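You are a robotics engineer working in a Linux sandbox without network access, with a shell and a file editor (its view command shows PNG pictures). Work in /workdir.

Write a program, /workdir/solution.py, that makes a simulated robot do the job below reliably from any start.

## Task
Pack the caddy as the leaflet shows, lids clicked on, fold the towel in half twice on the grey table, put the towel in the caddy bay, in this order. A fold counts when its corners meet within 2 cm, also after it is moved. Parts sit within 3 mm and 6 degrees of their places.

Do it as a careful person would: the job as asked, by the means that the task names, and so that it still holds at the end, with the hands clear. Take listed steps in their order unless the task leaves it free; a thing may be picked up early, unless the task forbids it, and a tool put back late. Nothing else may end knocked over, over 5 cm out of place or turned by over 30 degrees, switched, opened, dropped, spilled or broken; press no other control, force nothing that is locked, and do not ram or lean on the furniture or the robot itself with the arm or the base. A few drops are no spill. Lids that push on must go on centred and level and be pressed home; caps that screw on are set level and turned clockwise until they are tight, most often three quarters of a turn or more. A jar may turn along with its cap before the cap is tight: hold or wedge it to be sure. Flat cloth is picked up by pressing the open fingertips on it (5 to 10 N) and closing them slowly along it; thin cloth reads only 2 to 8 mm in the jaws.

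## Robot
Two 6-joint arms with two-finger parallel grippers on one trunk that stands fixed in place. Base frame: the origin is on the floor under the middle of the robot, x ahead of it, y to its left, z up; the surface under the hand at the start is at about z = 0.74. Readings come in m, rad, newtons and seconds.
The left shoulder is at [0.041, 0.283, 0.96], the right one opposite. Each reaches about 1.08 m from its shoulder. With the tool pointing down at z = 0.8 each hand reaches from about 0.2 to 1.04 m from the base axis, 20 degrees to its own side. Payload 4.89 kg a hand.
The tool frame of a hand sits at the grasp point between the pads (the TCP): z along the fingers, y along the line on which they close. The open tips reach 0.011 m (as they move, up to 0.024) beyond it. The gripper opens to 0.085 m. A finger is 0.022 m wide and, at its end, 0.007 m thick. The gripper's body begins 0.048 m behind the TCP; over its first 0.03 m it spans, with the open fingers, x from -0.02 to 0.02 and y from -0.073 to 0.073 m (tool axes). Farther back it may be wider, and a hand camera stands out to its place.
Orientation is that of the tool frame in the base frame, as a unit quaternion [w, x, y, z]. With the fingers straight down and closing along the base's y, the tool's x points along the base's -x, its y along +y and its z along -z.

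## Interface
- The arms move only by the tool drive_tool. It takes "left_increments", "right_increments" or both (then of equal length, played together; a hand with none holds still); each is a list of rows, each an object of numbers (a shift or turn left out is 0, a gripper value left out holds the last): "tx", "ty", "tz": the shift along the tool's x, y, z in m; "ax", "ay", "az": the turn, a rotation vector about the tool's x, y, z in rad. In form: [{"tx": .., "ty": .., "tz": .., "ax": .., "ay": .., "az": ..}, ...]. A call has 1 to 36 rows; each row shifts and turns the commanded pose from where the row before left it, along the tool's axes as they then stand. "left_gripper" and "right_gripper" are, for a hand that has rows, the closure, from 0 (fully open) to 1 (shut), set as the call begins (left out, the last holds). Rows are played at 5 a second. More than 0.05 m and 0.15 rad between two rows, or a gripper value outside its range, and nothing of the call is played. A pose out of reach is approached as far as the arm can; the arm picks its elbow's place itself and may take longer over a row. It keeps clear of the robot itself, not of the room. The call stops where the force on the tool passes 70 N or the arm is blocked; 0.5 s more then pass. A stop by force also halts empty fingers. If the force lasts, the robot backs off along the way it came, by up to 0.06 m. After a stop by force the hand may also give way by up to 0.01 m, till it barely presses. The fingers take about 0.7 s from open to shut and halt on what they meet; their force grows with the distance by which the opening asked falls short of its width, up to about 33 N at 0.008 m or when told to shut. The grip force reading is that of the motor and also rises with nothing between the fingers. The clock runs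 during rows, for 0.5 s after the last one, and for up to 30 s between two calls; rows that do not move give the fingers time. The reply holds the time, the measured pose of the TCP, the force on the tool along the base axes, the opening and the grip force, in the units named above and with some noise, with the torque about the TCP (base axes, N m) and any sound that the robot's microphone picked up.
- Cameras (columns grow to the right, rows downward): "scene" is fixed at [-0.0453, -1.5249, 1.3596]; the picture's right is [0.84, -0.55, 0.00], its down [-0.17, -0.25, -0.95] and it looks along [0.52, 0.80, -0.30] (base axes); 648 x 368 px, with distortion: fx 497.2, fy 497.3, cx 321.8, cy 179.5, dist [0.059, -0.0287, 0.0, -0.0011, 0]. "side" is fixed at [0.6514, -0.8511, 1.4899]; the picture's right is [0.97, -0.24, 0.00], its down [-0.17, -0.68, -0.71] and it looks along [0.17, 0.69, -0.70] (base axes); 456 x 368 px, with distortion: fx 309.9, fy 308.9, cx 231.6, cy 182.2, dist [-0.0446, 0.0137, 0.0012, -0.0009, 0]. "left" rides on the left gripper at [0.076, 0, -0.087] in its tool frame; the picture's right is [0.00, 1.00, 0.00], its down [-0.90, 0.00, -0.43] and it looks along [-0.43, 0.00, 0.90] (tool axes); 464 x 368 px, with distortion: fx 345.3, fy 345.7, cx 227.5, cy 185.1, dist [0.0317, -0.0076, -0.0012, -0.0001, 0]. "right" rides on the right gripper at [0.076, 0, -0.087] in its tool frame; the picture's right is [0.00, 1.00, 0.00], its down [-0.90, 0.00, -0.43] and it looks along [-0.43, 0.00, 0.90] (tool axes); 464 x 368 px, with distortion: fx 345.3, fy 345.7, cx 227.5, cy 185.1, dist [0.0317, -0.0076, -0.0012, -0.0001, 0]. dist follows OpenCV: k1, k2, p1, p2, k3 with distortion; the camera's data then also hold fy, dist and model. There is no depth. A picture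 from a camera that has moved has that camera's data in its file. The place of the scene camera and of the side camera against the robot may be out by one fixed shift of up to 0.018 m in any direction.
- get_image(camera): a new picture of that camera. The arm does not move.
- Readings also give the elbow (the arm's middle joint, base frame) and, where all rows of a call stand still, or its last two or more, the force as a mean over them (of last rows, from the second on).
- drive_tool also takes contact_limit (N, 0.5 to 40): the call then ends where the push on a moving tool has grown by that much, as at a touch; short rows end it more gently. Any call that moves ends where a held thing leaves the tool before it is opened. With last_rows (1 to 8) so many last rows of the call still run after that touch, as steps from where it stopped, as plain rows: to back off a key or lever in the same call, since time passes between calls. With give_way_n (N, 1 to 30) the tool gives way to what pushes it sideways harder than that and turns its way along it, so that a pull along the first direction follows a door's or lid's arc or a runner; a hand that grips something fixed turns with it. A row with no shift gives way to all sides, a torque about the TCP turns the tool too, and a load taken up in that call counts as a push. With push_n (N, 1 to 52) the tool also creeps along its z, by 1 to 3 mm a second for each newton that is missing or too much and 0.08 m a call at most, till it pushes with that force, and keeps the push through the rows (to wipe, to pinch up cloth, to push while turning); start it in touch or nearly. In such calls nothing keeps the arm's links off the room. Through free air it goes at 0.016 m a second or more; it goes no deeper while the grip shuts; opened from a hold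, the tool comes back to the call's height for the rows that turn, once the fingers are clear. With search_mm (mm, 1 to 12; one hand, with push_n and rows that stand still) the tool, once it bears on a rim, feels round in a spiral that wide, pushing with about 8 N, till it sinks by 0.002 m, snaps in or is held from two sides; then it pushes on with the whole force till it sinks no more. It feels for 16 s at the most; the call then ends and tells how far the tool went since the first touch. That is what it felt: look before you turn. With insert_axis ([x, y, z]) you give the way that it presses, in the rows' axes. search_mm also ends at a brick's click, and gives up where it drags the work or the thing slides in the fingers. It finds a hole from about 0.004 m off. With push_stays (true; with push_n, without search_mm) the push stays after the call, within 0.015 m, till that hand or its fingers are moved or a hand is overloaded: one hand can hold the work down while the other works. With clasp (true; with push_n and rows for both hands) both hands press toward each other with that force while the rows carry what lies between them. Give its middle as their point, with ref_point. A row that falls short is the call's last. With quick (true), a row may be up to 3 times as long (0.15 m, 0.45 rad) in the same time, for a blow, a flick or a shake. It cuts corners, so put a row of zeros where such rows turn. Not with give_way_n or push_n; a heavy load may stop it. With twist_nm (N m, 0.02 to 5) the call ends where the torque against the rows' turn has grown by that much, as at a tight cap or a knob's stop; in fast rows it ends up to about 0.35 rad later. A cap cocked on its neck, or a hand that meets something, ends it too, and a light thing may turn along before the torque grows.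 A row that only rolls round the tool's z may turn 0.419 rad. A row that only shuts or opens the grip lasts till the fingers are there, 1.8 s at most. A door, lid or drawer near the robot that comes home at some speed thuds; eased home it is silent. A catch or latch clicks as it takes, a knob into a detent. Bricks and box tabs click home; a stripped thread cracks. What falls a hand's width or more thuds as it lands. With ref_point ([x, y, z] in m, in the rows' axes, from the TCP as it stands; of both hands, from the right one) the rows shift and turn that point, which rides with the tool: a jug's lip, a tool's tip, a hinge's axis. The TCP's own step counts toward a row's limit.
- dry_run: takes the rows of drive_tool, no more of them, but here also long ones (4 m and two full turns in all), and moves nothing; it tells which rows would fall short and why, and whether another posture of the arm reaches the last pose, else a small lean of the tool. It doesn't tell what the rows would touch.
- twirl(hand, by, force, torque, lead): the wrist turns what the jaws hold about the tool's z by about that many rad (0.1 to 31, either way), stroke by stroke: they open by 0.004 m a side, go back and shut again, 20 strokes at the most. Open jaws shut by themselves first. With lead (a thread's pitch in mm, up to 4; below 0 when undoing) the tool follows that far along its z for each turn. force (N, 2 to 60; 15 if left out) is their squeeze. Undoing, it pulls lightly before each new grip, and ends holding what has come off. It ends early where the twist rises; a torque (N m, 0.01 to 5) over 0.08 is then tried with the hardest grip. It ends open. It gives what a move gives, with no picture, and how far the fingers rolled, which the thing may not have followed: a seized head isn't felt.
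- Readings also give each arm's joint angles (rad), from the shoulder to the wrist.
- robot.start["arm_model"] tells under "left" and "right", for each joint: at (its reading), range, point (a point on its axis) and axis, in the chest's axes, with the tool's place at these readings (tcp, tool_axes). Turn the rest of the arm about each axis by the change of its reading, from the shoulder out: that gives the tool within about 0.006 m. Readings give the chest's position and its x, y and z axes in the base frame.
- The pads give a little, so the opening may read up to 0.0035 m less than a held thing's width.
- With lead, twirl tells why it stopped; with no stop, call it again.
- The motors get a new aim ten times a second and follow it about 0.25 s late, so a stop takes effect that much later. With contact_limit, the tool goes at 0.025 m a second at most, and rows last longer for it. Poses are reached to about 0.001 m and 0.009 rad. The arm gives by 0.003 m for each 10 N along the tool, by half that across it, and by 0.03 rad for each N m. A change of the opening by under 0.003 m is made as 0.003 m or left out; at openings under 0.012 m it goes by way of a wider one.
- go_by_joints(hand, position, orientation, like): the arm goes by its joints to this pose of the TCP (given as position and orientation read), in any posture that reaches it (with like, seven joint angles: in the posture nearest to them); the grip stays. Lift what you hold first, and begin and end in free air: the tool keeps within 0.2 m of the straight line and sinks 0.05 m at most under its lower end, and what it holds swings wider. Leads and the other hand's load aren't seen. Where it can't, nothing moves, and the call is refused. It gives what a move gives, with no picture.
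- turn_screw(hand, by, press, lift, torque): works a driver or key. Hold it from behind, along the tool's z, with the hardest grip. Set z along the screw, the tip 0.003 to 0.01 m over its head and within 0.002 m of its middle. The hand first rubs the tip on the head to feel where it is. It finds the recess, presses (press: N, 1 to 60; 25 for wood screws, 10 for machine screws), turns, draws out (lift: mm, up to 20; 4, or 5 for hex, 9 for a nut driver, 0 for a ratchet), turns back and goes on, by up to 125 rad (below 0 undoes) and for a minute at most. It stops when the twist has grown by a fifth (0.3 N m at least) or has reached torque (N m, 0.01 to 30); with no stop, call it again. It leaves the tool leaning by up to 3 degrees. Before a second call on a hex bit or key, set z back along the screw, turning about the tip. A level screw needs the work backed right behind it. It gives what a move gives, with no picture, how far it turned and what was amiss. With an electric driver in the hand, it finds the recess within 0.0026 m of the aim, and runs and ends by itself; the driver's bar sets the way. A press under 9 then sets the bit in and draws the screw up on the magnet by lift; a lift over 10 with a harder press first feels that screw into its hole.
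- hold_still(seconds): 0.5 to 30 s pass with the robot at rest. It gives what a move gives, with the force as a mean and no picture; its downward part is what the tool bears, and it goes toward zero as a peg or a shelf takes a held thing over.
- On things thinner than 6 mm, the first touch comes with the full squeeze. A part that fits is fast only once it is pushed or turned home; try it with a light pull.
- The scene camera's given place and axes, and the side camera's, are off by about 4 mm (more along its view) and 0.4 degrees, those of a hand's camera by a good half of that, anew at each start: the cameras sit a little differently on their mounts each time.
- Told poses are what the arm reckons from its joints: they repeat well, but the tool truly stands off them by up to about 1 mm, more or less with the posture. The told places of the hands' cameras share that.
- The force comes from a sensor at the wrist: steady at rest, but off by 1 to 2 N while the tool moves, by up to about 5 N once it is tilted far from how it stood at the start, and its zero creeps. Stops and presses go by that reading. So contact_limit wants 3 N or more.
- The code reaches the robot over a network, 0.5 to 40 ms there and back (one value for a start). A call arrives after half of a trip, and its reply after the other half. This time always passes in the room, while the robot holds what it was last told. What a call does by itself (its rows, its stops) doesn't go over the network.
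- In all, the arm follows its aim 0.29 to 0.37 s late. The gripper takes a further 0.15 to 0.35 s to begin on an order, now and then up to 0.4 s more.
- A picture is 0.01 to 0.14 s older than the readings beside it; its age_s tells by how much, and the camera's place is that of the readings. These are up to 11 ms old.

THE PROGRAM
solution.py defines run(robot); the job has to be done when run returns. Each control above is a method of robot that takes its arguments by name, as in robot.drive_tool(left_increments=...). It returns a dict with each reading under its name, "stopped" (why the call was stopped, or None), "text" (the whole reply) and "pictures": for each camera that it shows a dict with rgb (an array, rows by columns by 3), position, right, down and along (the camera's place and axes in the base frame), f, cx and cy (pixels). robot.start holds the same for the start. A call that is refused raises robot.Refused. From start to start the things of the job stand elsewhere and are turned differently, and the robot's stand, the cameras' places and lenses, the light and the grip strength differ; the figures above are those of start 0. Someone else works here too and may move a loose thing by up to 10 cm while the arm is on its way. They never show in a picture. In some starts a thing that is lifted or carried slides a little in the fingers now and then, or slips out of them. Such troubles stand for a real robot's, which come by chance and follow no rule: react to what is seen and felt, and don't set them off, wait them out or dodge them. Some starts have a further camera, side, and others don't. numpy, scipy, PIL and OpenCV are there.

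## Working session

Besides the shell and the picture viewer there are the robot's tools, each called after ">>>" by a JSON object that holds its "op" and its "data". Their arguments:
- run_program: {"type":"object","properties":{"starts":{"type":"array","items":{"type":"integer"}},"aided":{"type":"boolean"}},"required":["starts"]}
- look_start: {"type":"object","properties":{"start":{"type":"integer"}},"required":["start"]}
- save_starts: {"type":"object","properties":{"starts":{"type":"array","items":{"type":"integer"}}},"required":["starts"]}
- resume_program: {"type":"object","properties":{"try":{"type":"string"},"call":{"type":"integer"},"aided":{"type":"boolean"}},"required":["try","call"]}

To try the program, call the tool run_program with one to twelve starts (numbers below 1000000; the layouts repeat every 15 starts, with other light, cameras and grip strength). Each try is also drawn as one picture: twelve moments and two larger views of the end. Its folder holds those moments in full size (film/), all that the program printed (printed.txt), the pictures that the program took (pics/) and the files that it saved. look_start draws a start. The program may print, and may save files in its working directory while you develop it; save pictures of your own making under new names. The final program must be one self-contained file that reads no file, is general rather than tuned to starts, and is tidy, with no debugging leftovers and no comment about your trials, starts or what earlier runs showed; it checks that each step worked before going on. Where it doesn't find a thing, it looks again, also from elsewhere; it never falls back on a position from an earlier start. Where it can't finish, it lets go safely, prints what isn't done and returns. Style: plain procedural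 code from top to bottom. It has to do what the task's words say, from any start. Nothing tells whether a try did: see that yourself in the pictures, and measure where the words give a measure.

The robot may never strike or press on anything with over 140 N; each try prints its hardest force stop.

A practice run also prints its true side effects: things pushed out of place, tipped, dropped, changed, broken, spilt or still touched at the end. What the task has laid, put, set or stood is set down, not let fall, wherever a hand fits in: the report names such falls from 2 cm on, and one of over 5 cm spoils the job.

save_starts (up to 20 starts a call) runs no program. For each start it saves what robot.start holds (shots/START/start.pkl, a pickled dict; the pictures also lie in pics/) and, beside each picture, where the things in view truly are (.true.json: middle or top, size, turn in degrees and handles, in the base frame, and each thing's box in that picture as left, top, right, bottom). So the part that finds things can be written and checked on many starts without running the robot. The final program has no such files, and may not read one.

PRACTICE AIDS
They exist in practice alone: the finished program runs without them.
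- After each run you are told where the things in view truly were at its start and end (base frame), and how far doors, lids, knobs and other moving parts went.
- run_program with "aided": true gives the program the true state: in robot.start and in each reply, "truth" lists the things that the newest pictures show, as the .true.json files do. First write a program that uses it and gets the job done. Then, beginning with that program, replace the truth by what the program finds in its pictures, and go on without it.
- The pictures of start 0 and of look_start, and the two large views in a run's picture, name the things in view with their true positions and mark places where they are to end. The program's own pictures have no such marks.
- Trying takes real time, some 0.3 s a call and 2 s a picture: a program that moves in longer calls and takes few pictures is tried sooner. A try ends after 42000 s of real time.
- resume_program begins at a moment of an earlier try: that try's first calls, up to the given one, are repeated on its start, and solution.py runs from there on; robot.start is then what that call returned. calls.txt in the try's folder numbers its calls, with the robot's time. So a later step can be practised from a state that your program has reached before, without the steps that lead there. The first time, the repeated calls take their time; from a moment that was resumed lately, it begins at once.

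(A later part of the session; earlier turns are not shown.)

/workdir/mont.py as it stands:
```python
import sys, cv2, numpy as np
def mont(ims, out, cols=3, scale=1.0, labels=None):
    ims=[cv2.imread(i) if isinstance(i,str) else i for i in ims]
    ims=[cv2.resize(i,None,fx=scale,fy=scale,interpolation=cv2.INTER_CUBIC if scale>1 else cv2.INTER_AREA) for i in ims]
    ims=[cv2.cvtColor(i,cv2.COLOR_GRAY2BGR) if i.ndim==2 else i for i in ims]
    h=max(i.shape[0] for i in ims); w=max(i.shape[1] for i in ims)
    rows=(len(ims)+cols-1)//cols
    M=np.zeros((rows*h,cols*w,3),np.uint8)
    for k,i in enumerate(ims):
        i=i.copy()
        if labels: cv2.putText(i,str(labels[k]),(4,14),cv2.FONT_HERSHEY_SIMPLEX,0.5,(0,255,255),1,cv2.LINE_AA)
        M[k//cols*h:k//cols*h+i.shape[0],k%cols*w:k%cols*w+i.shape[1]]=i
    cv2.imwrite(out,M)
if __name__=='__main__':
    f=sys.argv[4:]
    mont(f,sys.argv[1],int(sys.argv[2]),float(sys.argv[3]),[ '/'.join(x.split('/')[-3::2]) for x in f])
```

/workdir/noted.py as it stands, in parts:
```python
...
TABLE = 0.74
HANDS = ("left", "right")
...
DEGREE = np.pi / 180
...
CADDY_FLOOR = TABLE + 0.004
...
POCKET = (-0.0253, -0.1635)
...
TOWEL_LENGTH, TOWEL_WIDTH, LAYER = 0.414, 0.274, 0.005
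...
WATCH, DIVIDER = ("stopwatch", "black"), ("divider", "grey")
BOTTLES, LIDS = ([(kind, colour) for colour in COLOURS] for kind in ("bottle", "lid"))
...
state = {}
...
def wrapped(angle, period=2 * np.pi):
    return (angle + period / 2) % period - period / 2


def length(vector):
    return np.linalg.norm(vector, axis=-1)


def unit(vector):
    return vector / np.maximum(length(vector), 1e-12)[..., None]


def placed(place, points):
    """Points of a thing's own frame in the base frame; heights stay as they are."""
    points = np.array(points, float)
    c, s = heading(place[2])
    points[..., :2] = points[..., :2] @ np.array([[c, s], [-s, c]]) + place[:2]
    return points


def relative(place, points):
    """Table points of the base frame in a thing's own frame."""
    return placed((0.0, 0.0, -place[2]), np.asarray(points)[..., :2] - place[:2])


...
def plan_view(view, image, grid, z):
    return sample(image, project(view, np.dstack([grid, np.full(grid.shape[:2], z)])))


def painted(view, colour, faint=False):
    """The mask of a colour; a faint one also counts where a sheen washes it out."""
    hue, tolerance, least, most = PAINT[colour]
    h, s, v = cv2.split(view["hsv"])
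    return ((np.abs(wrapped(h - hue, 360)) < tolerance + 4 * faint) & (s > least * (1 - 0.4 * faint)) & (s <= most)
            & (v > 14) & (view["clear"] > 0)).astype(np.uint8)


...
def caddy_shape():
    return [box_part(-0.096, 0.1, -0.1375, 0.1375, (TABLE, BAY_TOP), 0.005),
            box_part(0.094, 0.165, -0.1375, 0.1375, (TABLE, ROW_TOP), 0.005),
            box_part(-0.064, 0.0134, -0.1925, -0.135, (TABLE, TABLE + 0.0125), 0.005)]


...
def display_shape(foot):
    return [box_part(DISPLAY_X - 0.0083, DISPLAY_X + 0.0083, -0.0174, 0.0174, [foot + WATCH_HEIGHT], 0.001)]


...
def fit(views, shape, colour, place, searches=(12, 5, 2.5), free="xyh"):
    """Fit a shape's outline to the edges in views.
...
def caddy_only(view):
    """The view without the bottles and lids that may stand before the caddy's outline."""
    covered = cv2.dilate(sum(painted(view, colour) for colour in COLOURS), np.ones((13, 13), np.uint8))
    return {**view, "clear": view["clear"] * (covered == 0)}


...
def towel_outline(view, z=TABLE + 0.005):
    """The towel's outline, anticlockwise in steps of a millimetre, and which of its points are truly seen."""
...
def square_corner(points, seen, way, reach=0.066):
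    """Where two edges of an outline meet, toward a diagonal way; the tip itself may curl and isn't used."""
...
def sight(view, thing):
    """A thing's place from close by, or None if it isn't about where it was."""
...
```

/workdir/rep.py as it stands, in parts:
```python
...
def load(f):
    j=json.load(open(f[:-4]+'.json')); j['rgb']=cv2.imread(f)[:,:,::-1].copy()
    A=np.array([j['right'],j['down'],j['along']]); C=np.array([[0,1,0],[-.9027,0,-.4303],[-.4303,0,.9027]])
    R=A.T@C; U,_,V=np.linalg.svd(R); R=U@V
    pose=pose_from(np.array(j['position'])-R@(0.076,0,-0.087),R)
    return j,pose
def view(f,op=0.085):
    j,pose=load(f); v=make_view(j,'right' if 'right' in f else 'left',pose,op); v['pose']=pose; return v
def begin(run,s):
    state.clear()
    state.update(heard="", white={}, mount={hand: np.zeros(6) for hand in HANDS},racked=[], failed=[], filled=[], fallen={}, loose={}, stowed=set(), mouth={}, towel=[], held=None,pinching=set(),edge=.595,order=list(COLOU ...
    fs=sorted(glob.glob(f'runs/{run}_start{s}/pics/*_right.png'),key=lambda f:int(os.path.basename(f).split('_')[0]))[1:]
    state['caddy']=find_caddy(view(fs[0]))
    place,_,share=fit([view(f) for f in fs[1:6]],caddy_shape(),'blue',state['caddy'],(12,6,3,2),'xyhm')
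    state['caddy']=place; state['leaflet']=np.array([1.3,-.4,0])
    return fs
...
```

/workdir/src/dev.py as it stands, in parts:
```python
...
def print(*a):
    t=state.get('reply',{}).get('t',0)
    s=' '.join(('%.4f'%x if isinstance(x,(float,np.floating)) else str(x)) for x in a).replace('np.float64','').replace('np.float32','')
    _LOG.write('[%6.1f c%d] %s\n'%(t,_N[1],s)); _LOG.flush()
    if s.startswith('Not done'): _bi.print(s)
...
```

```bash
cd /workdir && grep -n "holding\|rectangle\|PEEK" runs/024_start108/log.txt | tail -32 | cut -c1-220
```

```text
139:[ 754.1 c436] holding [('left', array(0.0027), array([-2.1, -1.2, -0.4])), ('right', array(0.0027), array([2.7, 5.6, 2.3]))]
140:[ 757.1 c437] holding [('left', array(0.0027), array([ 0.1,  0.6, -0.2])), ('right', array(0.0027), array([ 0.4,  1.2, -1.1]))]
141:[ 761.2 c438] holding [('left', array(0.0027), array([-0.4,  0.4,  0.1])), ('right', array(0.0027), array([-0.1,  1. , -1.2]))]
142:[ 761.2 c439] PEEK hang2 [[514, 154, 301], [516, -109, 303], [509, -112, -110], [519, 151, -114]] d [263, 490, 415, 413, 491, 263] open 0.0900 top 304 tips [[515, 124, 280], [516, -83, 281]]
143:[ 765.1 c440] holding [('left', array(0.0027), array([-0.9,  0.2,  0.1])), ('right', array(0.0027), array([ 0.5,  1.7, -0.8]))]
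144:[ 765.1 c441] PEEK draped [[960, 154, 54], [960, -114, 55], [584, -117, -7], [584, 153, -6]] d [268, 467, 381, 381, 465, 270] open 0.9400 top 57 tips [[964, 123, 34], [964, -85, 34]]
145:[ 769.4 c442] holding [('left', array(0.0027), array([-1.7, -0.4, -0.5])), ('right', array(0.0027), array([2.2, 3.7, 1.1]))]
147:[ 769.4 c445] PEEK back [[592, 151, 67], [596, -110, 72], [584, -117, -7], [584, 153, -6]] d [261, 278, 73, 80, 275, 270] open 0.5200 top 72 tips [[610, 121, 53], [611, -83, 54]]
148:[ 771.9 c446] holding [('left', array(0.0027), array([-2.3, -1.1,  0.1])), ('right', array(0.0027), array([2.4, 5.8, 2.1]))]
149:[ 771.9 c447] PEEK over [[589, 152, 34], [594, -110, 36], [584, -117, -7], [584, 153, -6]] d [262, 272, 40, 45, 267, 270] open 0.5200 top 37 tips [[612, 123, 29], [616, -83, 28]]
150:[ 773.2 c449] PEEK opened [[579, 150, 21], [583, -112, 30], [584, -117, -7], [584, 153, -6]] d [262, 269, 28, 37, 267, 270] open 0.5200 top 30 tips []
151:[ 780.2 c453] PEEK fold1 [[578, 155, 3], [577, -114, 9], [585, -117, -8], [584, 154, -7]] d [269, 272, 12, 19, 269, 271] open 0.5200 top 13 tips []
152:[ 780.2 c453] rectangle [0.21   0.282  0.2091 0.279 ] ledges [0.0005 0.    ] angle 0.2348
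154:[ 789.5 c456] PEEK under [[578, 155, 3], [577, -114, 9], [585, -117, -8], [584, 154, -7]] d [269, 272, 12, 19, 269, 271] open 0.5200 top 13 tips []
155:[ 795.5 c462] PEEK clasped [[590, 150, 38], [576, -112, 8], [585, -115, -8], [588, 149, 22]] d [264, 269, 16, 19, 262, 266] open 0.5000 top 38 tips [[608, 122, 23]]
156:[ 795.5 c462] holding [('left', array(0.0048), array([-2.4, -0.5, -0.4]))]
159:[ 810.6 c473] PEEK pinched [[590, 150, 38], [577, -112, 8], [585, -115, -8], [591, 149, 21]] d [264, 269, 17, 18, 262, 266] open 0.4700 top 38 tips [[609, 122, 24], [763, 118, 5]]
160:[ 810.6 c473] holding [('left', array(0.0048), array([-2.6, -1.1, -0.6])), ('right', array(0.0088), array([-0.5,  2.2,  5.1]))]
161:[ 819.4 c475] holding [('left', array(0.0048), array([-1.8, -1.1, -0.5])), ('right', array(0.008), array([0. , 1.2, 2.5]))]
162:[ 819.4 c476] PEEK over [[586, -103, 39], [577, -114, 9], [584, -117, -7], [596, -103, 54]] d [33, 48, 18, 18, 50, 64] open 0.2400 top 54 tips [[606, -77, 33], [766, -88, 22]]
163:[ 823.7 c480] PEEK far let go [[586, -103, 39], [577, -114, 9], [584, -117, -7], [595, -106, 51]] d [33, 48, 15, 18, 46, 60] open 0.2600 top 51 tips [[606, -77, 33]]
164:[ 825.0 c482] PEEK opened [[580, -111, 27], [577, -114, 9], [585, -116, -7], [591, -120, 36]] d [18, 35, 17, 18, 31, 44] open 0.2600 top 39 tips []
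165:[ 832.2 c486] PEEK fold2 [[578, -110, 15], [577, -114, 9], [585, -116, -7], [586, -118, 28]] d [7, 24, 17, 18, 21, 35] open 0.2600 top 40 tips []
166:[ 832.2 c486] rectangle [0.2166 0.1491 0.2186 0.14  ] ledges [0.0015 0.008 ] angle -1.7357
167:[ 838.6 c488] PEEK under [[578, -110, 15], [577, -114, 9], [585, -116, -7], [586, -118, 28]] d [7, 24, 17, 18, 21, 35] open 0.2600 top 40 tips []
168:[ 849.5 c494] PEEK clasped [[582, -117, 33], [585, -113, 29], [593, -115, 24], [592, -119, 46]] d [6, 14, 17, 10, 19, 22] open 0.2500 top 46 tips [[608, -92, 23]]
169:[ 849.5 c494] holding [('right', array(0.0092), array([2.4, 5.6, 2. ]))]
171:[ 855.0 c495] holding [('right', array(0.0092), array([-0.4,  1.1, -1.3]))]
172:[ 861.5 c496] holding [('right', array(0.0092), array([ 0.3,  5.1, -1.2]))]
173:[ 861.5 c497] PEEK in bay [[793, -540, 62], [790, -537, 54], [795, -536, 49], [796, -524, 66]] d [9, 14, 17, 7, 19, 21] open 0.2400 top 66 tips [[771, -521, 39]]
174:[ 867.6 c502] PEEK end [[796, -556, 21], [792, -554, 14], [796, -551, 7], [793, -549, 34]] d [8, 15, 15, 9, 21, 27] open 0.2500 top 44 tips []
175:[ 867.6 c502] rectangle [0.2088 0.136  0.2083 0.1303] ledges [0.004 0.   ] angle -9.7591
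```

```bash
cd /workdir && cat > t_hold.py <<'EOF'
import glob,re,os,ast,numpy as np
def lay(l):
    if 'not seen' in l: return ''
    c=np.array(ast.literal_eval(re.search(r'\[\[.*?\]\]',l).group(0))); o=c[np.argsort(c[:,2])]
    return str((o[1:]-o[0]).tolist()).replace(' ','')+' xy%d'%np.linalg.norm((c[:,None]-c)[...,:2],axis=-1).max()
for d in sorted(glob.glob('runs/0[1-4][0-9]_*')):
    run=os.path.basename(d)[:3]
    if run not in ('021','022','024','025','026','035','043','044','045'): continue
    f=d+'/log.txt'
    if not os.path.exists(f): continue
    L=open(f).read().split('\n'); cur=[]; inset=[]
    for i,l in enumerate(L):
        if 'rectangle' in l:
            m=re.findall(r'-?\d+\.\d*',l.split('rectangle')[1]); w=float(m[1])
            led=l.split('ledges')[1].split('angle')[0] if 'ledges' in l else ''
            if w<0.2 and cur:
                pk=[x for x in L[i-2:i+4] if 'PEEK under' in x or 'PEEK fold2' in x]
                nx=next((k for k in range(i+1,len(L)) if 'rectangle' in L[k] or 'Trying' in L[k]),len(L)-1)
                en=[x for x in L[i:nx+1] if 'PEEK end' in x or 'PEEK pressed' in x or 'Trying' in x]
                print(os.path.basename(d),cur,'in',inset,led,'F2',lay(pk[0]) if pk else '','END',(en[0][-40:] if 'Trying' in en[0] else lay(en[0])) if en else '')
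            cur=[]; inset=[]
        if 'PEEK clasped' in l and 'not seen' not in l:
            c=np.array(ast.literal_eval(re.search(r'\[\[.*?\]\]',l).group(0))); t=ast.literal_eval(l.split('tips')[1])
            if len(t)==1: inset.append([int(x) for x in np.sort(c[:,1])[2:]-t[0][1]])
        m=re.search(r"holding \[\('left', array\((0\.\d+)",l)
        if m and 'right' not in l: cur.append(round(float(m.group(1))*1e4))
EOF
python3 t_hold.py | cut -c1-220
```

```text
021_start84 [36] in [[-19, -6]]  F2  END ng again: the towel's corners don't meet
021_start85 [52, 47, 47] in [[9, 22]]  F2 [[10,-11,24],[4,-14,27],[7,-15,37]] xy16 END [[8,18,3],[11,10,7],[9,19,15]] xy21
021_start86 [43, 43, 43] in [[0, 6]]  F2 [[-5,3,7],[-2,-14,15],[-9,0,30]] xy17 END [[-8,-3,4],[15,3,5],[-4,4,26]] xy23
021_start87 [44] in [[11, 18]]  F2 [[-7,5,5],[2,-11,17],[-1,-9,36]] xy18 END [[-7,-4,3],[14,8,8],[-3,5,27]] xy24
021_start88 [44, 44, 44] in [[-4, 1]]  F2 [[5,-8,16],[-8,-5,18],[-5,5,36]] xy16 END 
021_start91 [65, 44, 44] in [[4, 8]]  F2 [[-5,10,8],[4,2,26],[-14,19,34]] xy24 END 
021_start92 [48, 43, 43] in [[1, 9]]  F2 [[-2,4,6],[6,-8,17],[-2,7,32]] xy17 END [[-3,-1,6],[19,9,9],[2,215,53]] xy216
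021_start93 [48] in [[8, 15]]  F2 [[-3,2,12],[1,5,25],[2,5,38]] xy5 END [[-6,0,6],[-1,3,12],[-14,4,28]] xy14
021_start94 [47, 47, 47] in [[5, 8]]  F2 [[-7,3,22],[-11,-1,30],[1,-10,36]] xy15 END [[-5,0,6],[9,-6,8],[8,5,24]] xy15
021_start95 [48, 44, 48] in [[-1, 15]]  F2 [[-9,12,11],[-5,1,19],[-22,17,28]] xy27 END [[-14,0,5],[0,9,9],[-26,-2,24]] xy28
022_start100 [48] in [[19, 19]]  [0.0025 0.01  ]  F2 [[-9,2,12],[-7,7,24],[-3,-6,31]] xy13 END [[0,1,5],[12,-2,11],[3,-2,22]] xy12
022_start101 [48] in [[15, 15]]  [0.0025 0.008 ]  F2 [[-5,1,7],[-15,2,23],[-6,-8,32]] xy15 END [[-2,-2,5],[3,-8,15],[-4,-5,22]] xy8
022_start102 [47] in [[16, 20]]  [0.009 0.008]  F2 [[-14,7,12],[-6,-12,16],[-5,0,38]] xy20 END [[-13,-6,7],[10,7,8],[-6,16,29]] xy26
022_start103 [48] in [[16, 17]]  [0.002 0.009]  F2 [[-11,1,16],[-11,6,33],[-2,-7,40]] xy15 END [[-1,2,7],[6,-2,14],[3,5,29]] xy8
022_start105 [44] in [[12, 15]]  [0.003 0.012]  F2 [[-7,-2,19],[-12,11,28],[-1,-1,36]] xy16 END [[1,2,6],[-5,-7,11],[-7,1,25]] xy10
022_start106 [48] in [[10, 17]]  [0.0055 0.012 ]  F2 [[-4,-2,17],[-14,-4,23],[-7,1,30]] xy14 END [[5,5,6],[5,-2,13],[-6,5,17]] xy13
022_start107 [48] in [[14, 17]]  [0.0015 0.0055]  F2 [[-6,2,20],[-5,8,25],[-1,-5,38]] xy13 END [[0,0,7],[5,-2,13],[-2,1,29]] xy7
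022_start96 [48] in [[16, 18]]  [0.0035 0.007 ]  F2 [[18,33,5],[-7,1,14],[-2,-3,17]] xy41 END [[-31,39,1],[-3,3,11],[0,9,16]] xy49
022_start97 [48] in [[17, 18]]  [0.0015 0.012 ]  F2 [[-9,4,19],[-6,3,31],[2,-7,38]] xy15 END [[-3,0,6],[10,-2,13],[1,2,26]] xy13
022_start98 [47] in [[11, 13]]  [0.0015 0.0125]  F2 [[-1,1,6],[0,-1,29],[-10,8,29]] xy13 END [[-2,1,6],[0,-6,18],[-10,2,21]] xy12
022_start99 [45] in [[14, 18]]  [0.0015 0.0105]  F2 [[-8,7,16],[-4,9,27],[3,-3,37]] xy14 END [[-3,-4,5],[7,0,11],[-4,1,28]] xy11
024_start108 [48] in [[27, 28]]  [0.0015 0.008 ]  F2 [[-8,2,16],[-7,6,22],[1,-2,35]] xy11 END [[-4,-3,7],[0,-5,14],[-3,2,27]] xy7
024_start109 [53, 48] in [[27, 28], [34, 43]]  [0.009 0.004]  F2 [[-5,4,14],[-7,12,17],[1,7,32]] xy13 END [[-1,-6,7],[-6,-5,13],[-6,4,27]] xy11
024_start110 [47] in [[21, 24]]  [0.004 0.009]  F2 [[-7,-2,11],[-16,7,27],[-5,-5,32]] xy17 END [[-2,-3,5],[-2,-9,18],[2,-1,23]] xy9
024_start111 [48] in [[27, 30]]  [0.     0.0095]  F2 [[-11,-1,17],[-11,9,23],[-1,-5,36]] xy17 END [[-1,1,6],[1,-1,12],[5,12,26]] xy13
024_start112 [48] in [[16, 17]]  [0.003  0.0135]  F2 [[46,11,14],[-4,7,29],[4,-3,36]] xy50 END our layers of the towel reach its corner
024_start112 [48] in [[15, 17]]  [0.0025 0.011 ]  F2 [[-9,2,13],[-6,5,30],[1,-4,41]] xy11 END [[0,-4,6],[9,1,13],[-6,4,29]] xy15
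024_start114 [47] in [[22, 29]]  [0.0035 0.0065]  F2 [[-6,3,18],[-12,10,23],[0,2,40]] xy15 END [[-2,-1,6],[-2,-7,12],[-5,4,30]] xy11
024_start115 [59, 44] in [[2, 15], [24, 34]]  [0.0025 0.009 ]  F2 [[3,-1,7],[7,8,18],[5,-5,20]] xy13 END [[3,5,4],[3,8,11],[-3,1,17]] xy9
024_start116 [47] in [[24, 31]]  [0.0025 0.0065]  F2 [[-6,3,10],[-10,10,20],[0,2,41]] xy14 END [[-4,-4,4],[-8,-9,11],[-7,4,31]] xy13
024_start117 [48] in [[25, 27]]  [0.0015 0.008 ]  F2 [[-7,0,14],[-12,10,17],[0,-2,36]] xy16 END [[-2,-6,7],[-4,-10,12],[-3,3,27]] xy13
024_start118 [48] in [[25, 26]]  [0.0005 0.012 ]  F2 [[-3,1,5],[-6,9,16],[6,-3,24]] xy16 END [[-6,-6,2],[-5,-7,13],[-4,2,20]] xy9
024_start119 [48] in [[26, 30]]  [0.0015 0.014 ]  F2 [[-3,0,6],[-8,10,10],[5,-4,14]] xy19 END [[-4,-3,4],[0,-7,9],[0,3,15]] xy10
025_start121 [51] in [[24, 27]]  [0.005  0.0085]  F2 [[-5,3,9],[-7,11,22],[-1,3,37]] xy13 END [[-4,-3,4],[-6,-3,13],[-10,3,31]] xy10
025_start122 [49] in [[26, 27]]  [0.0005 0.0095]  F2 [[-3,-1,18],[-7,4,23],[1,-6,25]] xy12 END 
025_start123 [48] in [[25, 28]]  [0.     0.0085]  F2 [[-5,3,20],[-6,10,23],[1,-3,32]] xy14 END [[-5,3,10],[-14,3,14],[-3,8,23]] xy14
025_start124 [47] in [[26, 31]]  [0.004  0.0095]  F2 [[-9,3,17],[-11,8,22],[-3,0,29]] xy13 END [[-3,-1,7],[0,-6,14],[-4,-2,20]] xy6
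025_start127 [48] in [[25, 29]]  [0.0085 0.0115]  F2 [[-2,5,6],[1,13,15],[8,7,20]] xy13 END [[-6,-2,5],[-8,-1,11],[-13,3,17]] xy13
025_start128 [52] in [[28, 29]]  [0.001 0.015]  F2 [[-3,5,9],[2,10,15],[4,2,22]] xy10 END [[-8,-4,5],[-4,3,10],[-3,1,18]] xy8
025_start130 [49] in [[26, 26]]  [0.0025 0.0065]  F2 [[-3,-1,14],[-12,12,19],[-3,0,27]] xy16 END [[1,6,6],[-8,-8,10],[-2,-1,19]] xy16
035_start1 [52] in [[19, 27]]  [0.0025 0.006 ]  F2 [[-3,2,5],[-1,-4,21],[2,8,21]] xy12 END [[-4,0,5],[3,4,15],[-7,-2,17]] xy11
035_start16 [49] in [[26, 32]]  [0.0025 0.0095]  F2 [[-2,2,5],[-1,10,14],[5,-2,17]] xy13 END [[-2,0,5],[2,-2,10],[1,1,17]] xy4
035_start18 [52] in [[25, 32]]  [0.0005 0.009 ]  F2 [[-2,-4,8],[0,5,14],[4,-2,18]] xy9 END [[1,3,6],[-1,2,11],[-3,4,17]] xy5
035_start19 [44] in [[29, 33]]  [0.001  0.0065]  F2 [[-2,2,11],[-4,5,22],[2,-1,23]] xy8 END [[-2,-1,6],[2,-2,14],[-6,0,19]] xy8
035_start23 [43] in [[24, 28]]  [0.0025 0.007 ]  F2 [[-2,0,13],[-12,6,20],[-5,-3,24]] xy13 END [[1,4,6],[4,-9,13],[-2,-3,17]] xy13
035_start3 [47] in [[29, 30]]  [0.     0.0085]  F2 [[-1,0,16],[-4,6,21],[1,-5,26]] xy12 END [[-2,5,6],[0,-4,11],[-1,-1,18]] xy9
035_start31 [52] in [[26, 29]]  [0.0025 0.0075]  F2 [[-3,4,6],[-4,18,13],[1,2,21]] xy18 END [[-6,3,6],[-16,3,11],[-6,7,17]] xy16
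035_start33 [49] in [[26, 28]]  [0.0155 0.    ]  F2 [[11,6,16],[-13,18,18],[5,15,20]] xy26 END [[-8,24,3],[-15,17,4],[-30,1,8]] xy31
035_start38 [52] in [[23, 24]]  [0.004  0.0095]  F2 [[-4,5,5],[-3,9,18],[2,1,25]] xy9 END 
035_start4 [48] in [[18, 28]]  [0.0035 0.007 ]  F2 [[9,-6,8],[7,0,17],[5,-8,20]] xy10 END [[3,11,3],[8,11,10],[-1,6,14]] xy13
035_start8 [48] in [[26, 30]]  [0.0015 0.0085]  F2 [[-1,1,6],[-7,9,10],[1,0,19]] xy12 END [[1,-3,5],[-2,-7,10],[-6,1,18]] xy8
043_start123 [48] in [[25, 31]]  [0.007 0.01 ]  F2 [[1,3,8],[3,10,14],[7,6,25]] xy10 END [[-2,5,6],[0,6,13],[-8,8,24]] xy11
043_start124 [47] in [[33, 33]]  [0.    0.014]  F2 [[6,0,11],[9,-3,17],[18,-8,25]] xy19 END [[4,7,8],[8,12,12],[10,23,21]] xy25
043_start16 [49] in [[25, 30]]  [0.002 0.006]  F2 [[-5,3,9],[-6,8,21],[-1,0,30]] xy10 END 
043_start18 [52] in [[25, 26]]  [0.001 0.008]  F2 [[-4,-1,11],[-2,4,21],[5,-5,37]] xy11 END [[1,3,6],[4,3,11],[4,10,27]] xy10
043_start19 [48] in [[25, 25]]  [0.0095 0.0055]  F2 [[-6,4,19],[-7,19,22],[-3,10,34]] xy20 END [[-1,2,9],[-10,2,13],[-13,3,27]] xy13
043_start33 [43] in [[25, 26]]  [0.003 0.002]  F2 [[-6,1,10],[-7,9,17],[-5,0,37]] xy11 END [[-3,-3,5],[0,-7,10],[-4,-4,27]] xy7
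043_start4 [53, 53] in [[25, 25], [39, 43]]  [0.0035 0.0075]  F2 [[-4,4,14],[-3,12,18],[4,3,31]] xy12 END [[-1,-6,7],[-7,-2,12],[-2,9,26]] xy15
043_start48 [49] in [[27, 29]]  [0.     0.0095]  F2 [[-3,0,22],[3,-4,24],[-5,8,25]] xy14 END [[-1,6,8],[-9,7,16],[1,18,16]] xy18
043_start49 [49] in [[24, 25]]  [0.0025 0.008 ]  F2 [[-4,6,15],[-1,11,20],[5,3,28]] xy11 END [[-4,-4,7],[-5,-4,14],[-7,-1,25]] xy7
043_start64 [48] in [[25, 30]]  [0.003 0.001]  F2 [[0,6,17],[-4,13,21],[0,4,40]] xy13 END [[-5,6,6],[-11,3,11],[-10,10,30]] xy14
045_start123 [53, 53] in [[26, 27], [38, 43]]  [0.     0.0115]  F2 [[-1,2,14],[6,3,18],[12,-1,32]] xy13 END ng again: the towel isn't folded in half
045_start124 [53, 47] in [[23, 27], [36, 45]]  [0.008  0.0045]  F2 [[-7,5,19],[-3,11,22],[0,8,37]] xy11 END [[-5,-7,7],[-10,3,12],[-10,5,24]] xy13
045_start18 [48] in [[26, 27]]  [0.    0.009]  F2 [[0,-5,18],[-10,10,19],[2,0,40]] xy18 END 
045_start33 [49] in [[25, 31]]  [0.0025 0.009 ]  F2 [[-5,-1,17],[-11,6,23],[3,-3,39]] xy16 END 
045_start4 [53, 53] in [[26, 27], [36, 46]]  [0.002 0.008]  F2 [[-7,4,17],[-4,12,21],[3,4,37]] xy12 END [[0,-5,7],[-4,0,12],[-3,10,27]] xy15
045_start48 [49] in [[24, 28]]  [0.002  0.0065]  F2 [[-4,2,9],[-4,14,17],[-1,1,28]] xy14 END [[-3,2,6],[-9,0,11],[-3,7,21]] xy9
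045_start49 [49] in [[27, 29]]  [0.0045 0.0095]  F2 [[-5,2,15],[-8,15,17],[4,5,32]] xy17 END 
045_start64 [48] in [[25, 30]]  [0.0065 0.006 ]  F2 [[-6,5,17],[-10,11,20],[-3,3,29]] xy14 END [[-3,1,7],[-2,-6,13],[-7,-4,22]] xy8
```

```bash
cd /workdir && cat > t_178.py <<'EOF'
exec(open('rep.py').read())
from mont import mont
fs=begin('048',178); c0=state['caddy']; pk=placed(c0,POCKET)
P=[load(f)[1] for f in fs]
ks=[k for k,p in enumerate(P) if length(p[:2]-pk)<.1 and p[2]<.93]
for k in ks: print(fs[k],(P[k][:3]*1000),np.degrees(P[k][3:]))
mont([fs[k] for k in ks][:16],'v/w178.png',4,0.85,[fs[k][-13:] for k in ks][:16])
EOF
python3 t_178.py; sed -n '/^def stand_up/,/^def recover_divider/p' src/d2_rescue.py; sed -n '/^def ground/,/^def under_leaflet/p' src/c_vision.py; cat src/b_motion.py
```

```text
runs/048_start178/pics/379_right.png [ 706.8 -618.1  841.2] [  0.    0.4 -88.9]
runs/048_start178/pics/394_right.png [ 706.3 -612.4  836.1] [  0.3   0.3 -88.6]
runs/048_start178/pics/435_right.png [ 703.6 -600.1  821. ] [  0.2   0.1 -90.1]
runs/048_start178/pics/443_right.png [ 708.8 -604.8  840.8] [ -0.1   0.  -90.1]
runs/048_start178/pics/476_right.png [ 702.  -599.4  841.3] [ -0.3  -0.3 -90.8]
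runs/048_start178/pics/491_right.png [ 702.8 -594.7  835.8] [ -0.    0.1 -90.7]
def stand_up(thing):
    """Find a bottle, a lid or the stopwatch, however it lies, and see to it that it stands upright."""
    for _ in range(5):
        lie = find_fallen(thing)
        if lie[2, 2] > np.cos(8 * DEGREE) and lie[2, 3] < ground(lie[:, 3]) + MIDDLE[thing[0]] + 0.005:
            del state["fallen"][thing]
            state["loose"][thing] = np.array([*lie[:2, 3], bearing(lie[:, 0]) * (thing == WATCH)])
            return
        plan = plan_rescue(thing, lie)
        if plan:
            seize(thing, lie, plan)
            put_down()
        else:
            drag(thing, lie)
    raise Trouble(f"can't stand the {name_of(thing)} up")


def straightened(lie):
    """A leaning divider's lie once the fingers have swung it toward plumb about its upper edge."""
    corners, normal = lying_points(lie, corners_of("divider")), lie[:3, 1]
    top = corners[corners[:, 2] > corners[:, 2].max() - 0.01].mean(0)
    turn = Rotation.from_rotvec(np.clip(np.arcsin(normal[2]), -0.4, 0.4) * unit(np.cross((0.0, 0.0, 1.0), normal)))
    return lie_of(turn.as_matrix() @ lie[:3, :3], top + turn.apply(lie[:3, 3] - top))


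def recover_divider():
def ground(point):
    """The height of the table, or of the caddy's floor, at a point."""
    point = relative(state["caddy"], point)
    inside = np.all(np.abs(point - (0.034, 0.0)) < (0.129, 0.136)) or np.all(np.abs(point - POCKET) < (0.036, 0.027))
    return CADDY_FLOOR if inside else TABLE


def under_leaflet(points, margin=0.0):
# ---------------------------------------------------------------- moving

def reading(hand, name):
    return np.array(state["reply"][f"{hand}_{name}"], float)


def pose_of(hand):
    w, x, y, z = reading(hand, "orientation")
    return pose_from(reading(hand, "position"), Rotation.from_quat([x, y, z, w]).as_matrix())


def tips_of(hand):
    return backed(pose_of(hand), -tip_reach(reading(hand, "opening")))[:3]


def row_between(first, second):
    axes = tool_axes(first)
    turn = Rotation.from_matrix(axes.T @ tool_axes(second)).as_rotvec()
    values = [*(axes.T @ (second[:3] - first[:3])), *turn]
    return {name: float(value) for name, value in zip(("tx", "ty", "tz", "ax", "ay", "az"), values)}


def note_slip():
    """Keep in mind where the held thing was lost, and break the step off."""
    held, state["held"] = state["held"], None
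    if held["thing"] not in state["stowed"]:
        state["loose"].pop(held["thing"], None)
        state["fallen"][held["thing"]] = tips_of(held["hand"])
    raise Trouble(f"the {name_of(held['thing'])} slipped out of the fingers")


def drive(rows, openings, **options):
    """Play rows for one hand or both; True if they all ran."""
    for hand, opening in openings.items():
        options[hand + "_gripper"] = float(np.clip(1 - opening / FULL_OPENING, 0.0, 1.0))
    for first in range(0, len(next(iter(rows.values()))), 36):
        part = {hand + "_increments": rows[hand][first:first + 36] for hand in rows}
        try:
            state["reply"] = state["robot"].drive_tool(**part, **options)
        except state["robot"].Refused as refusal:
            raise Trouble(f"a move was refused: {refusal}") from None
        state["heard"] += " ".join(line for line in state["reply"]["text"].splitlines() if line.startswith("heard"))
        if state["held"] and "left the tool" in str(state["reply"]["stopped"]):
            note_slip()
        if state["reply"]["stopped"]:
            return False
    return True


def follow(paths, step=0.045, rest=0, openings=None, **options):
    """Take each hand through its poses, in step with the other; True if nothing stopped them."""
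    now = {hand: pose_of(hand) for hand in paths}
    rows = {hand: [] for hand in paths}
    for goals in zip(*paths.values()):
        changes = {hand: goal - now[hand] for hand, goal in zip(paths, goals)}
        count = 1
        for goal, change in zip(goals, changes.values()):
            lean = max(length(goal[3:5]), length((goal - change)[3:5]))
            turn = np.hypot(length(change[3:5]), change[5]) * (1 + 0.12 * lean)
            count = max(count, int(np.ceil(max(length(change[:3]) / step, turn / 0.135))))
        for hand, change in changes.items():
            poses = [now[hand] + change * k / count for k in range(count + 1)]
            rows[hand] += [row_between(a, b) for a, b in zip(poses, poses[1:])]
            now[hand] = poses[-1]
    rows = {hand: rows[hand] + [{"tx": 0.0}] * rest for hand in rows}
    return drive(rows, openings or {}, **options)


def move_hands(paths, **options):
    """Go through free air and make sure that the hands got there."""
    while not follow(paths, **options):
        if "left the tool" not in state["reply"]["stopped"]:
            raise Trouble("a move was stopped: " + state["reply"]["stopped"])
    for hand, path in paths.items():
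        if length(pose_of(hand)[:3] - path[-1][:3]) > 0.02:
            raise Trouble(f"the {hand} hand fell short of its goal")


def move(hand, *poses, opening=None, **options):
    move_hands({hand: poses}, openings={} if opening is None else {hand: opening}, **options)


def settle(hand, pose):
    """Take out what is left between the hand and a pose close by."""
    for _ in range(3):
        if length(pose_of(hand)[:2] - pose[:2]) < 0.00025:
            break
        move(hand, pose, rest=1)


def feel(hand, pose, limit=5.0, step=0.004):
    """Go slowly toward a pose; True if the hand met something on the way."""
    return not follow({hand: [pose]}, step=step, contact_limit=limit)


def wait(hands, count, opening=None, **options):
    openings = {} if opening is None else {hand: opening for hand in hands}
    return drive({hand: [{"tx": 0.0}] * count for hand in hands}, openings, **options)


def set_jaws(hand, opening):
    wait([hand], 1, opening)
    return float(reading(hand, "opening"))
```

View /workdir/v/w178.png

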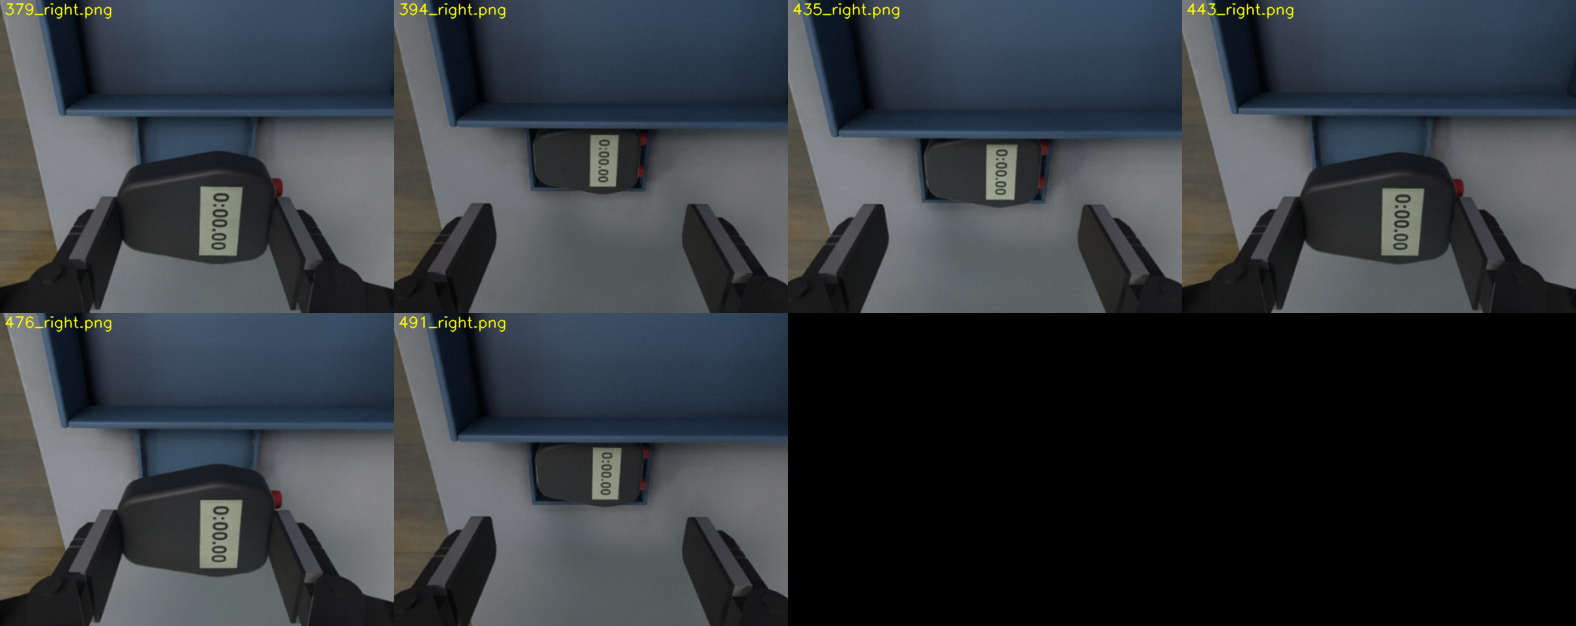

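```bash
cd /workdir && cat > t_wz.py <<'EOF'
exec(open('rep.py').read())
from mont import mont
ims=[];lab=[]
for run,s,tu,which in (('048',170,-3.1,-1),('048',171,-2.0,-1),('048',178,-0.7,-1),('048',178,None,1),('046',160,.7,-1),('033',154,1.6,-1)):
    fs=begin(run,s); c0=state['caddy'].copy(); pk=placed(c0,POCKET); P=[load(f)[1] for f in fs]
    state['stowed']=set(BOTTLES+LIDS); state['filled']=[-.068,0,.068]
    k=[k for k,p in enumerate(P) if length(p[:2]-pk)<.03 and p[2]<.86][which]
    v1,v2=view(fs[k],.078),view(fs[k+1])
    state['caddy']=fit([caddy_only(v2)],caddy_shape(),'blue',c0,(24,12,6,3,2.5))[0]
    pocket=np.array([*placed(state['caddy'],POCKET),state['caddy'][2]]); state['loose'][WATCH]=pocket
    pl=sight(v1,WATCH); p2,_,sh=fit([v2],display_shape(CADDY_FLOOR),'light',pocket,(6,4,2.5))
    print(s,tu,relative(pocket,pl)*1000,relative(pocket,p2)*1000,(state['caddy']-c0)*1000)
    u,v=np.meshgrid(np.arange(-.048,.048,.0002),np.arange(.035,-.04,-.0002))
    g=placed(pocket,np.stack([u,v],-1))
    im=np.stack([plan_view(v1,v1['rgb'][...,c].copy(),g,TABLE+.0125) for c in (2,1,0)],-1)
    im=(np.clip(im/160,0,1)**.7*255).astype(np.uint8).copy()
    for x in (-.035,0,.035): cv2.line(im,(int((x+.048)/.0002),0),(int((x+.048)/.0002),40),(0,255,0),1); cv2.line(im,(int((x+.048)/.0002),320),(int((x+.048)/.0002),375),(0,255,0),1)
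    ims.append(im); lab.append(f'{s} truth u {tu}')
mont(ims,'v/wz.png',3,1.0,lab)
EOF
python3 t_wz.py; sed -n '/^def corners_of/,/^def /p' src/*.py; python3 - <<'EOF'
import json
T=json.load(open('/workdir/start0/pics/000_scene.true.json'))['things'] if __import__('os').path.exists('/workdir/start0/pics/000_scene.true.json') else json.load(open('/workdir/shots/0/pics/000_scene.true.json'))['things']
for x in T:
    if 'watch' in x['name'] or 'caddy' in x['name'] and 'divider' not in x['name'] or 'pocket' in x['name']: print(x)
EOF
```

```text
170 -3.1 [-1.6 -0.7] [-2.6 -1.1] [-0.2 -0.1 -1. ]
171 -2.0 [-0.8  0.1] [-1.   0.7] [-0.2 -0.2  0.7]
178 -0.7 [ 0.2 -1.9] [-0.3 -0.3] [ -0.9  18.9 -29.8]
178 None [-0.8 -2.6] [-0.9 -0.9] [-2.8  2.5  2.8]
160 0.7 [ 0.6 -0. ] [0.5 0.6] [-1.   2.1 -7. ]
154 1.6 [ 2.4 -0.5] [ 2.3 -0.6] [-1.8  1.2 -0.8]
def corners_of(kind):
    """The corners of a thing's convex hull in its own frame."""
    if kind == "divider":
        half = [(0.0315, -0.038), (0.0315, 0.018), (0.0157, 0.038)]
        return np.array([(side * x, y, z) for x, z in half for side in (-1, 1) for y in (-0.0015, 0.0015)])
    if kind == "stopwatch":
        half = [(0.0315, 0.013), (0.027, 0.02), (0.008, 0.024), (-0.027, 0.017), (-0.0315, 0.011)]
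        return np.array([(x, side * y, z) for x, y in half for side in (-1, 1) for z in (-0.009, 0.009)])
    profile = {"bottle": [(0.028, -0.068), (0.028, 0.042), (NECK / 2, 0.07)],
               "lid": [(LID_WIDTH / 2, -0.008), (LID_WIDTH / 2, 0.008)]}[kind]
    return np.array([(*(radius * heading(k * np.pi / 8)), z) for radius, z in profile for k in range(16)])


def shifted(pose, shift):
{'name': 'training caddy', 'centre': [0.761, -0.401, 0.77], 'size': [0.331, 0.262, 0.06], 'yaw': -96.0, 'tilt': 0, 'foot_top_z': [0.74, 0.8], 'box': [279, 197, 400, 268]}
{'name': 'black stopwatch', 'centre': [0.979, -0.491, 0.75], 'size': [0.049, 0.064, 0.02], 'yaw': 51.0, 'tilt': 0, 'foot_top_z': [0.74, 0.76], 'box': [405, 223, 428, 235]}
{'name': 'caddy bay', 'top': [0.73, -0.37, 0.744], 'size': [0.264, 0.182], 'yaw': -96.0}
```

View /workdir/v/wz.png

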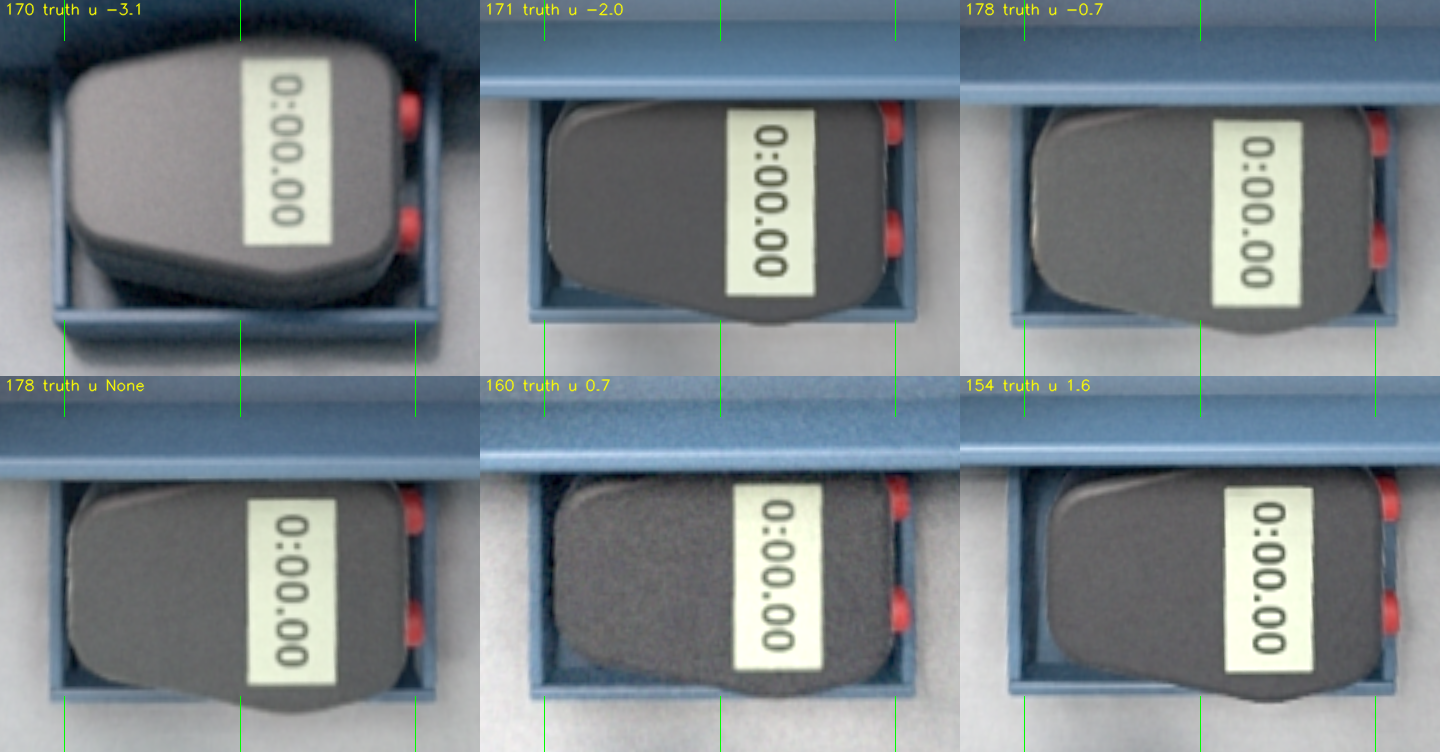

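```bash
cd /workdir && cat > t_to3.py <<'EOF'
exec(open('rep.py').read())
from multiprocessing import Pool
F=pickle.load(open('/tmp/towelpics.pkl','rb'))
def ledge2(view, z, corner, along, inward, first, run, slant):
    light, cloth = np.log(cv2.GaussianBlur(view["grey"], (0, 0), 0.7) + 8), painted(view, "pink")
    depths, runs = np.arange(0.0, 0.04, 0.0005), np.arange(0.0, run, 0.001)[:, None, None]
    widest = 0.0
    for slant in np.arange(-slant, slant+.01, 0.05):
        points = corner + (first + runs) * along + (depths[:, None] + slant * (runs-run/2)) * inward
        profile, inside = (plan_view(view, image, points, z) for image in (light, cloth))
        lines = (np.abs(np.median(2 * profile[:, 3:-3] - profile[:, :-6] - profile[:, 6:], axis=0)) * inside[:, :-6].min(0))
        widest = max(widest, (depths[3:-3][lines > 0.05] - 0.0045).max(initial=0.0))
    return widest
def one(key):
    state.clear(); state.update(white={},mount={hand: np.zeros(6) for hand in HANDS})
    fs=sorted(glob.glob(f'runs/{key[0]}_start{key[1]}/pics/*_right.png'))[1:]; view(fs[0])
    v=view(F[key][1 if key[0]=='033' else 2]); z=TABLE+LAYER
    points, seen = towel_outline(v, z)
    frame = (0.0, 0.0, wrapped(cv2.minAreaRect(points.astype(np.float32))[2] * DEGREE, np.pi / 2))
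    corners = placed(frame, [square_corner(relative(frame, points), seen, way) for way in ((-1, -1), (1, -1), (1, 1), (-1, 1))])
    ways = unit(corners[[1, 3]] - corners[0])
    return f'{key} hem '+str([round(1000*ledge2(v,z,corners[0],ways[1],ways[0],f,.02,.3)) for f in (.01,.02,.03,.04,.05,.06)])+' side '+str([round(1000*ledge2(v,z,corners[0],ways[0],ways[1],f,.02,.3)) for f in (.01,.02,.03,.04,.05,.06)])
with Pool(2) as p:
    for r in p.map(one,list(F)): print(r)
EOF
OMP_NUM_THREADS=1 python3 t_to3.py
```

```text
('033', 144) hem [5, 6, 6, 7, 7, 4] side [0, 1, 2, 3, 3, 4]
('033', 145) hem [5, 5, 6, 7, 6, 6] side [1, 1, 2, 3, 4, 4]
('033', 146) hem [2, 2, 3, 4, 5, 4] side [2, 2, 3, 3, 3, 4]
('033', 147) hem [10, 8, 8, 8, 7, 8] side [0, 0, 0, 1, 3, 4]
('033', 148) hem [7, 6, 6, 6, 5, 5] side [0, 0, 2, 4, 4, 4]
('033', 149) hem [8, 9, 9, 8, 7, 5] side [0, 0, 0, 2, 3, 4]
('033', 150) hem [4, 5, 5, 6, 6, 5] side [1, 1, 2, 3, 4, 4]
('033', 151) hem [6, 6, 7, 6, 5, 2] side [3, 3, 4, 5, 7, 8]
('033', 153) hem [4, 4, 5, 6, 4, 6] side [1, 1, 3, 4, 5, 6]
('033', 154) hem [6, 6, 6, 7, 6, 5] side [0, 0, 1, 2, 3, 3]
('033', 155) hem [6, 6, 6, 6, 5, 5] side [0, 1, 2, 3, 3, 4]
('046', 156) hem [8, 6, 6, 6, 7, 6] side [0, 1, 2, 3, 3, 4]
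('046', 157) hem [2, 1, 2, 5, 7, 8] side [1, 2, 3, 3, 4, 4]
('046', 158) hem [0, 0, 0, 0, 0, 1] side [0, 0, 1, 2, 3, 4]
('046', 159) hem [0, 0, 1, 3, 4, 5] side [6, 6, 6, 6, 8, 8]
('046', 160) hem [6, 6, 6, 5, 5, 5] side [0, 1, 3, 4, 5, 5]
('046', 161) hem [7, 7, 7, 6, 6, 6] side [1, 2, 4, 5, 6, 6]
('046', 162) hem [6, 6, 5, 6, 6, 7] side [4, 4, 5, 6, 6, 6]
('046', 163) hem [7, 8, 9, 10, 10, 8] side [0, 0, 1, 2, 3, 4]
('046', 165) hem [6, 6, 6, 6, 8, 7] side [0, 0, 2, 3, 3, 4]
('046', 166) hem [2, 2, 4, 4, 4, 4] side [0, 0, 1, 2, 4, 3]
('046', 167) hem [6, 6, 6, 6, 6, 2] side [1, 2, 4, 5, 6, 6]
('048', 168) hem [8, 8, 10, 10, 10, 10] side [0, 0, 1, 1, 3, 3]
('048', 169) hem [5, 6, 6, 6, 6, 6] side [1, 1, 3, 4, 4, 4]
('048', 170) hem [0, 0, 0, 0, 0, 0] side [10, 11, 11, 12, 12, 13]
('048', 171) hem [4, 4, 4, 5, 4, 5] side [2, 3, 3, 4, 5, 6]
('048', 172) hem [4, 5, 6, 6, 6, 6] side [1, 1, 1, 2, 2, 3]
('048', 173) hem [3, 4, 6, 6, 6, 0] side [0, 1, 1, 2, 2, 3]
('048', 174) hem [8, 8, 9, 9, 9, 5] side [0, 0, 1, 2, 3, 4]
('048', 175) hem [4, 4, 5, 5, 4, 1] side [1, 2, 3, 4, 5, 5]
('048', 176) hem [7, 8, 8, 8, 12, 11] side [4, 4, 3, 3, 2, 3]
('048', 177) hem [8, 8, 8, 8, 7, 6] side [0, 1, 2, 3, 4, 5]
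('048', 178) hem [6, 6, 7, 7, 6, 6] side [1, 2, 4, 5, 6, 6]
('048', 179) hem [0, 1, 0, 1, 3, 3] side [1, 2, 4, 6, 7, 8]
```

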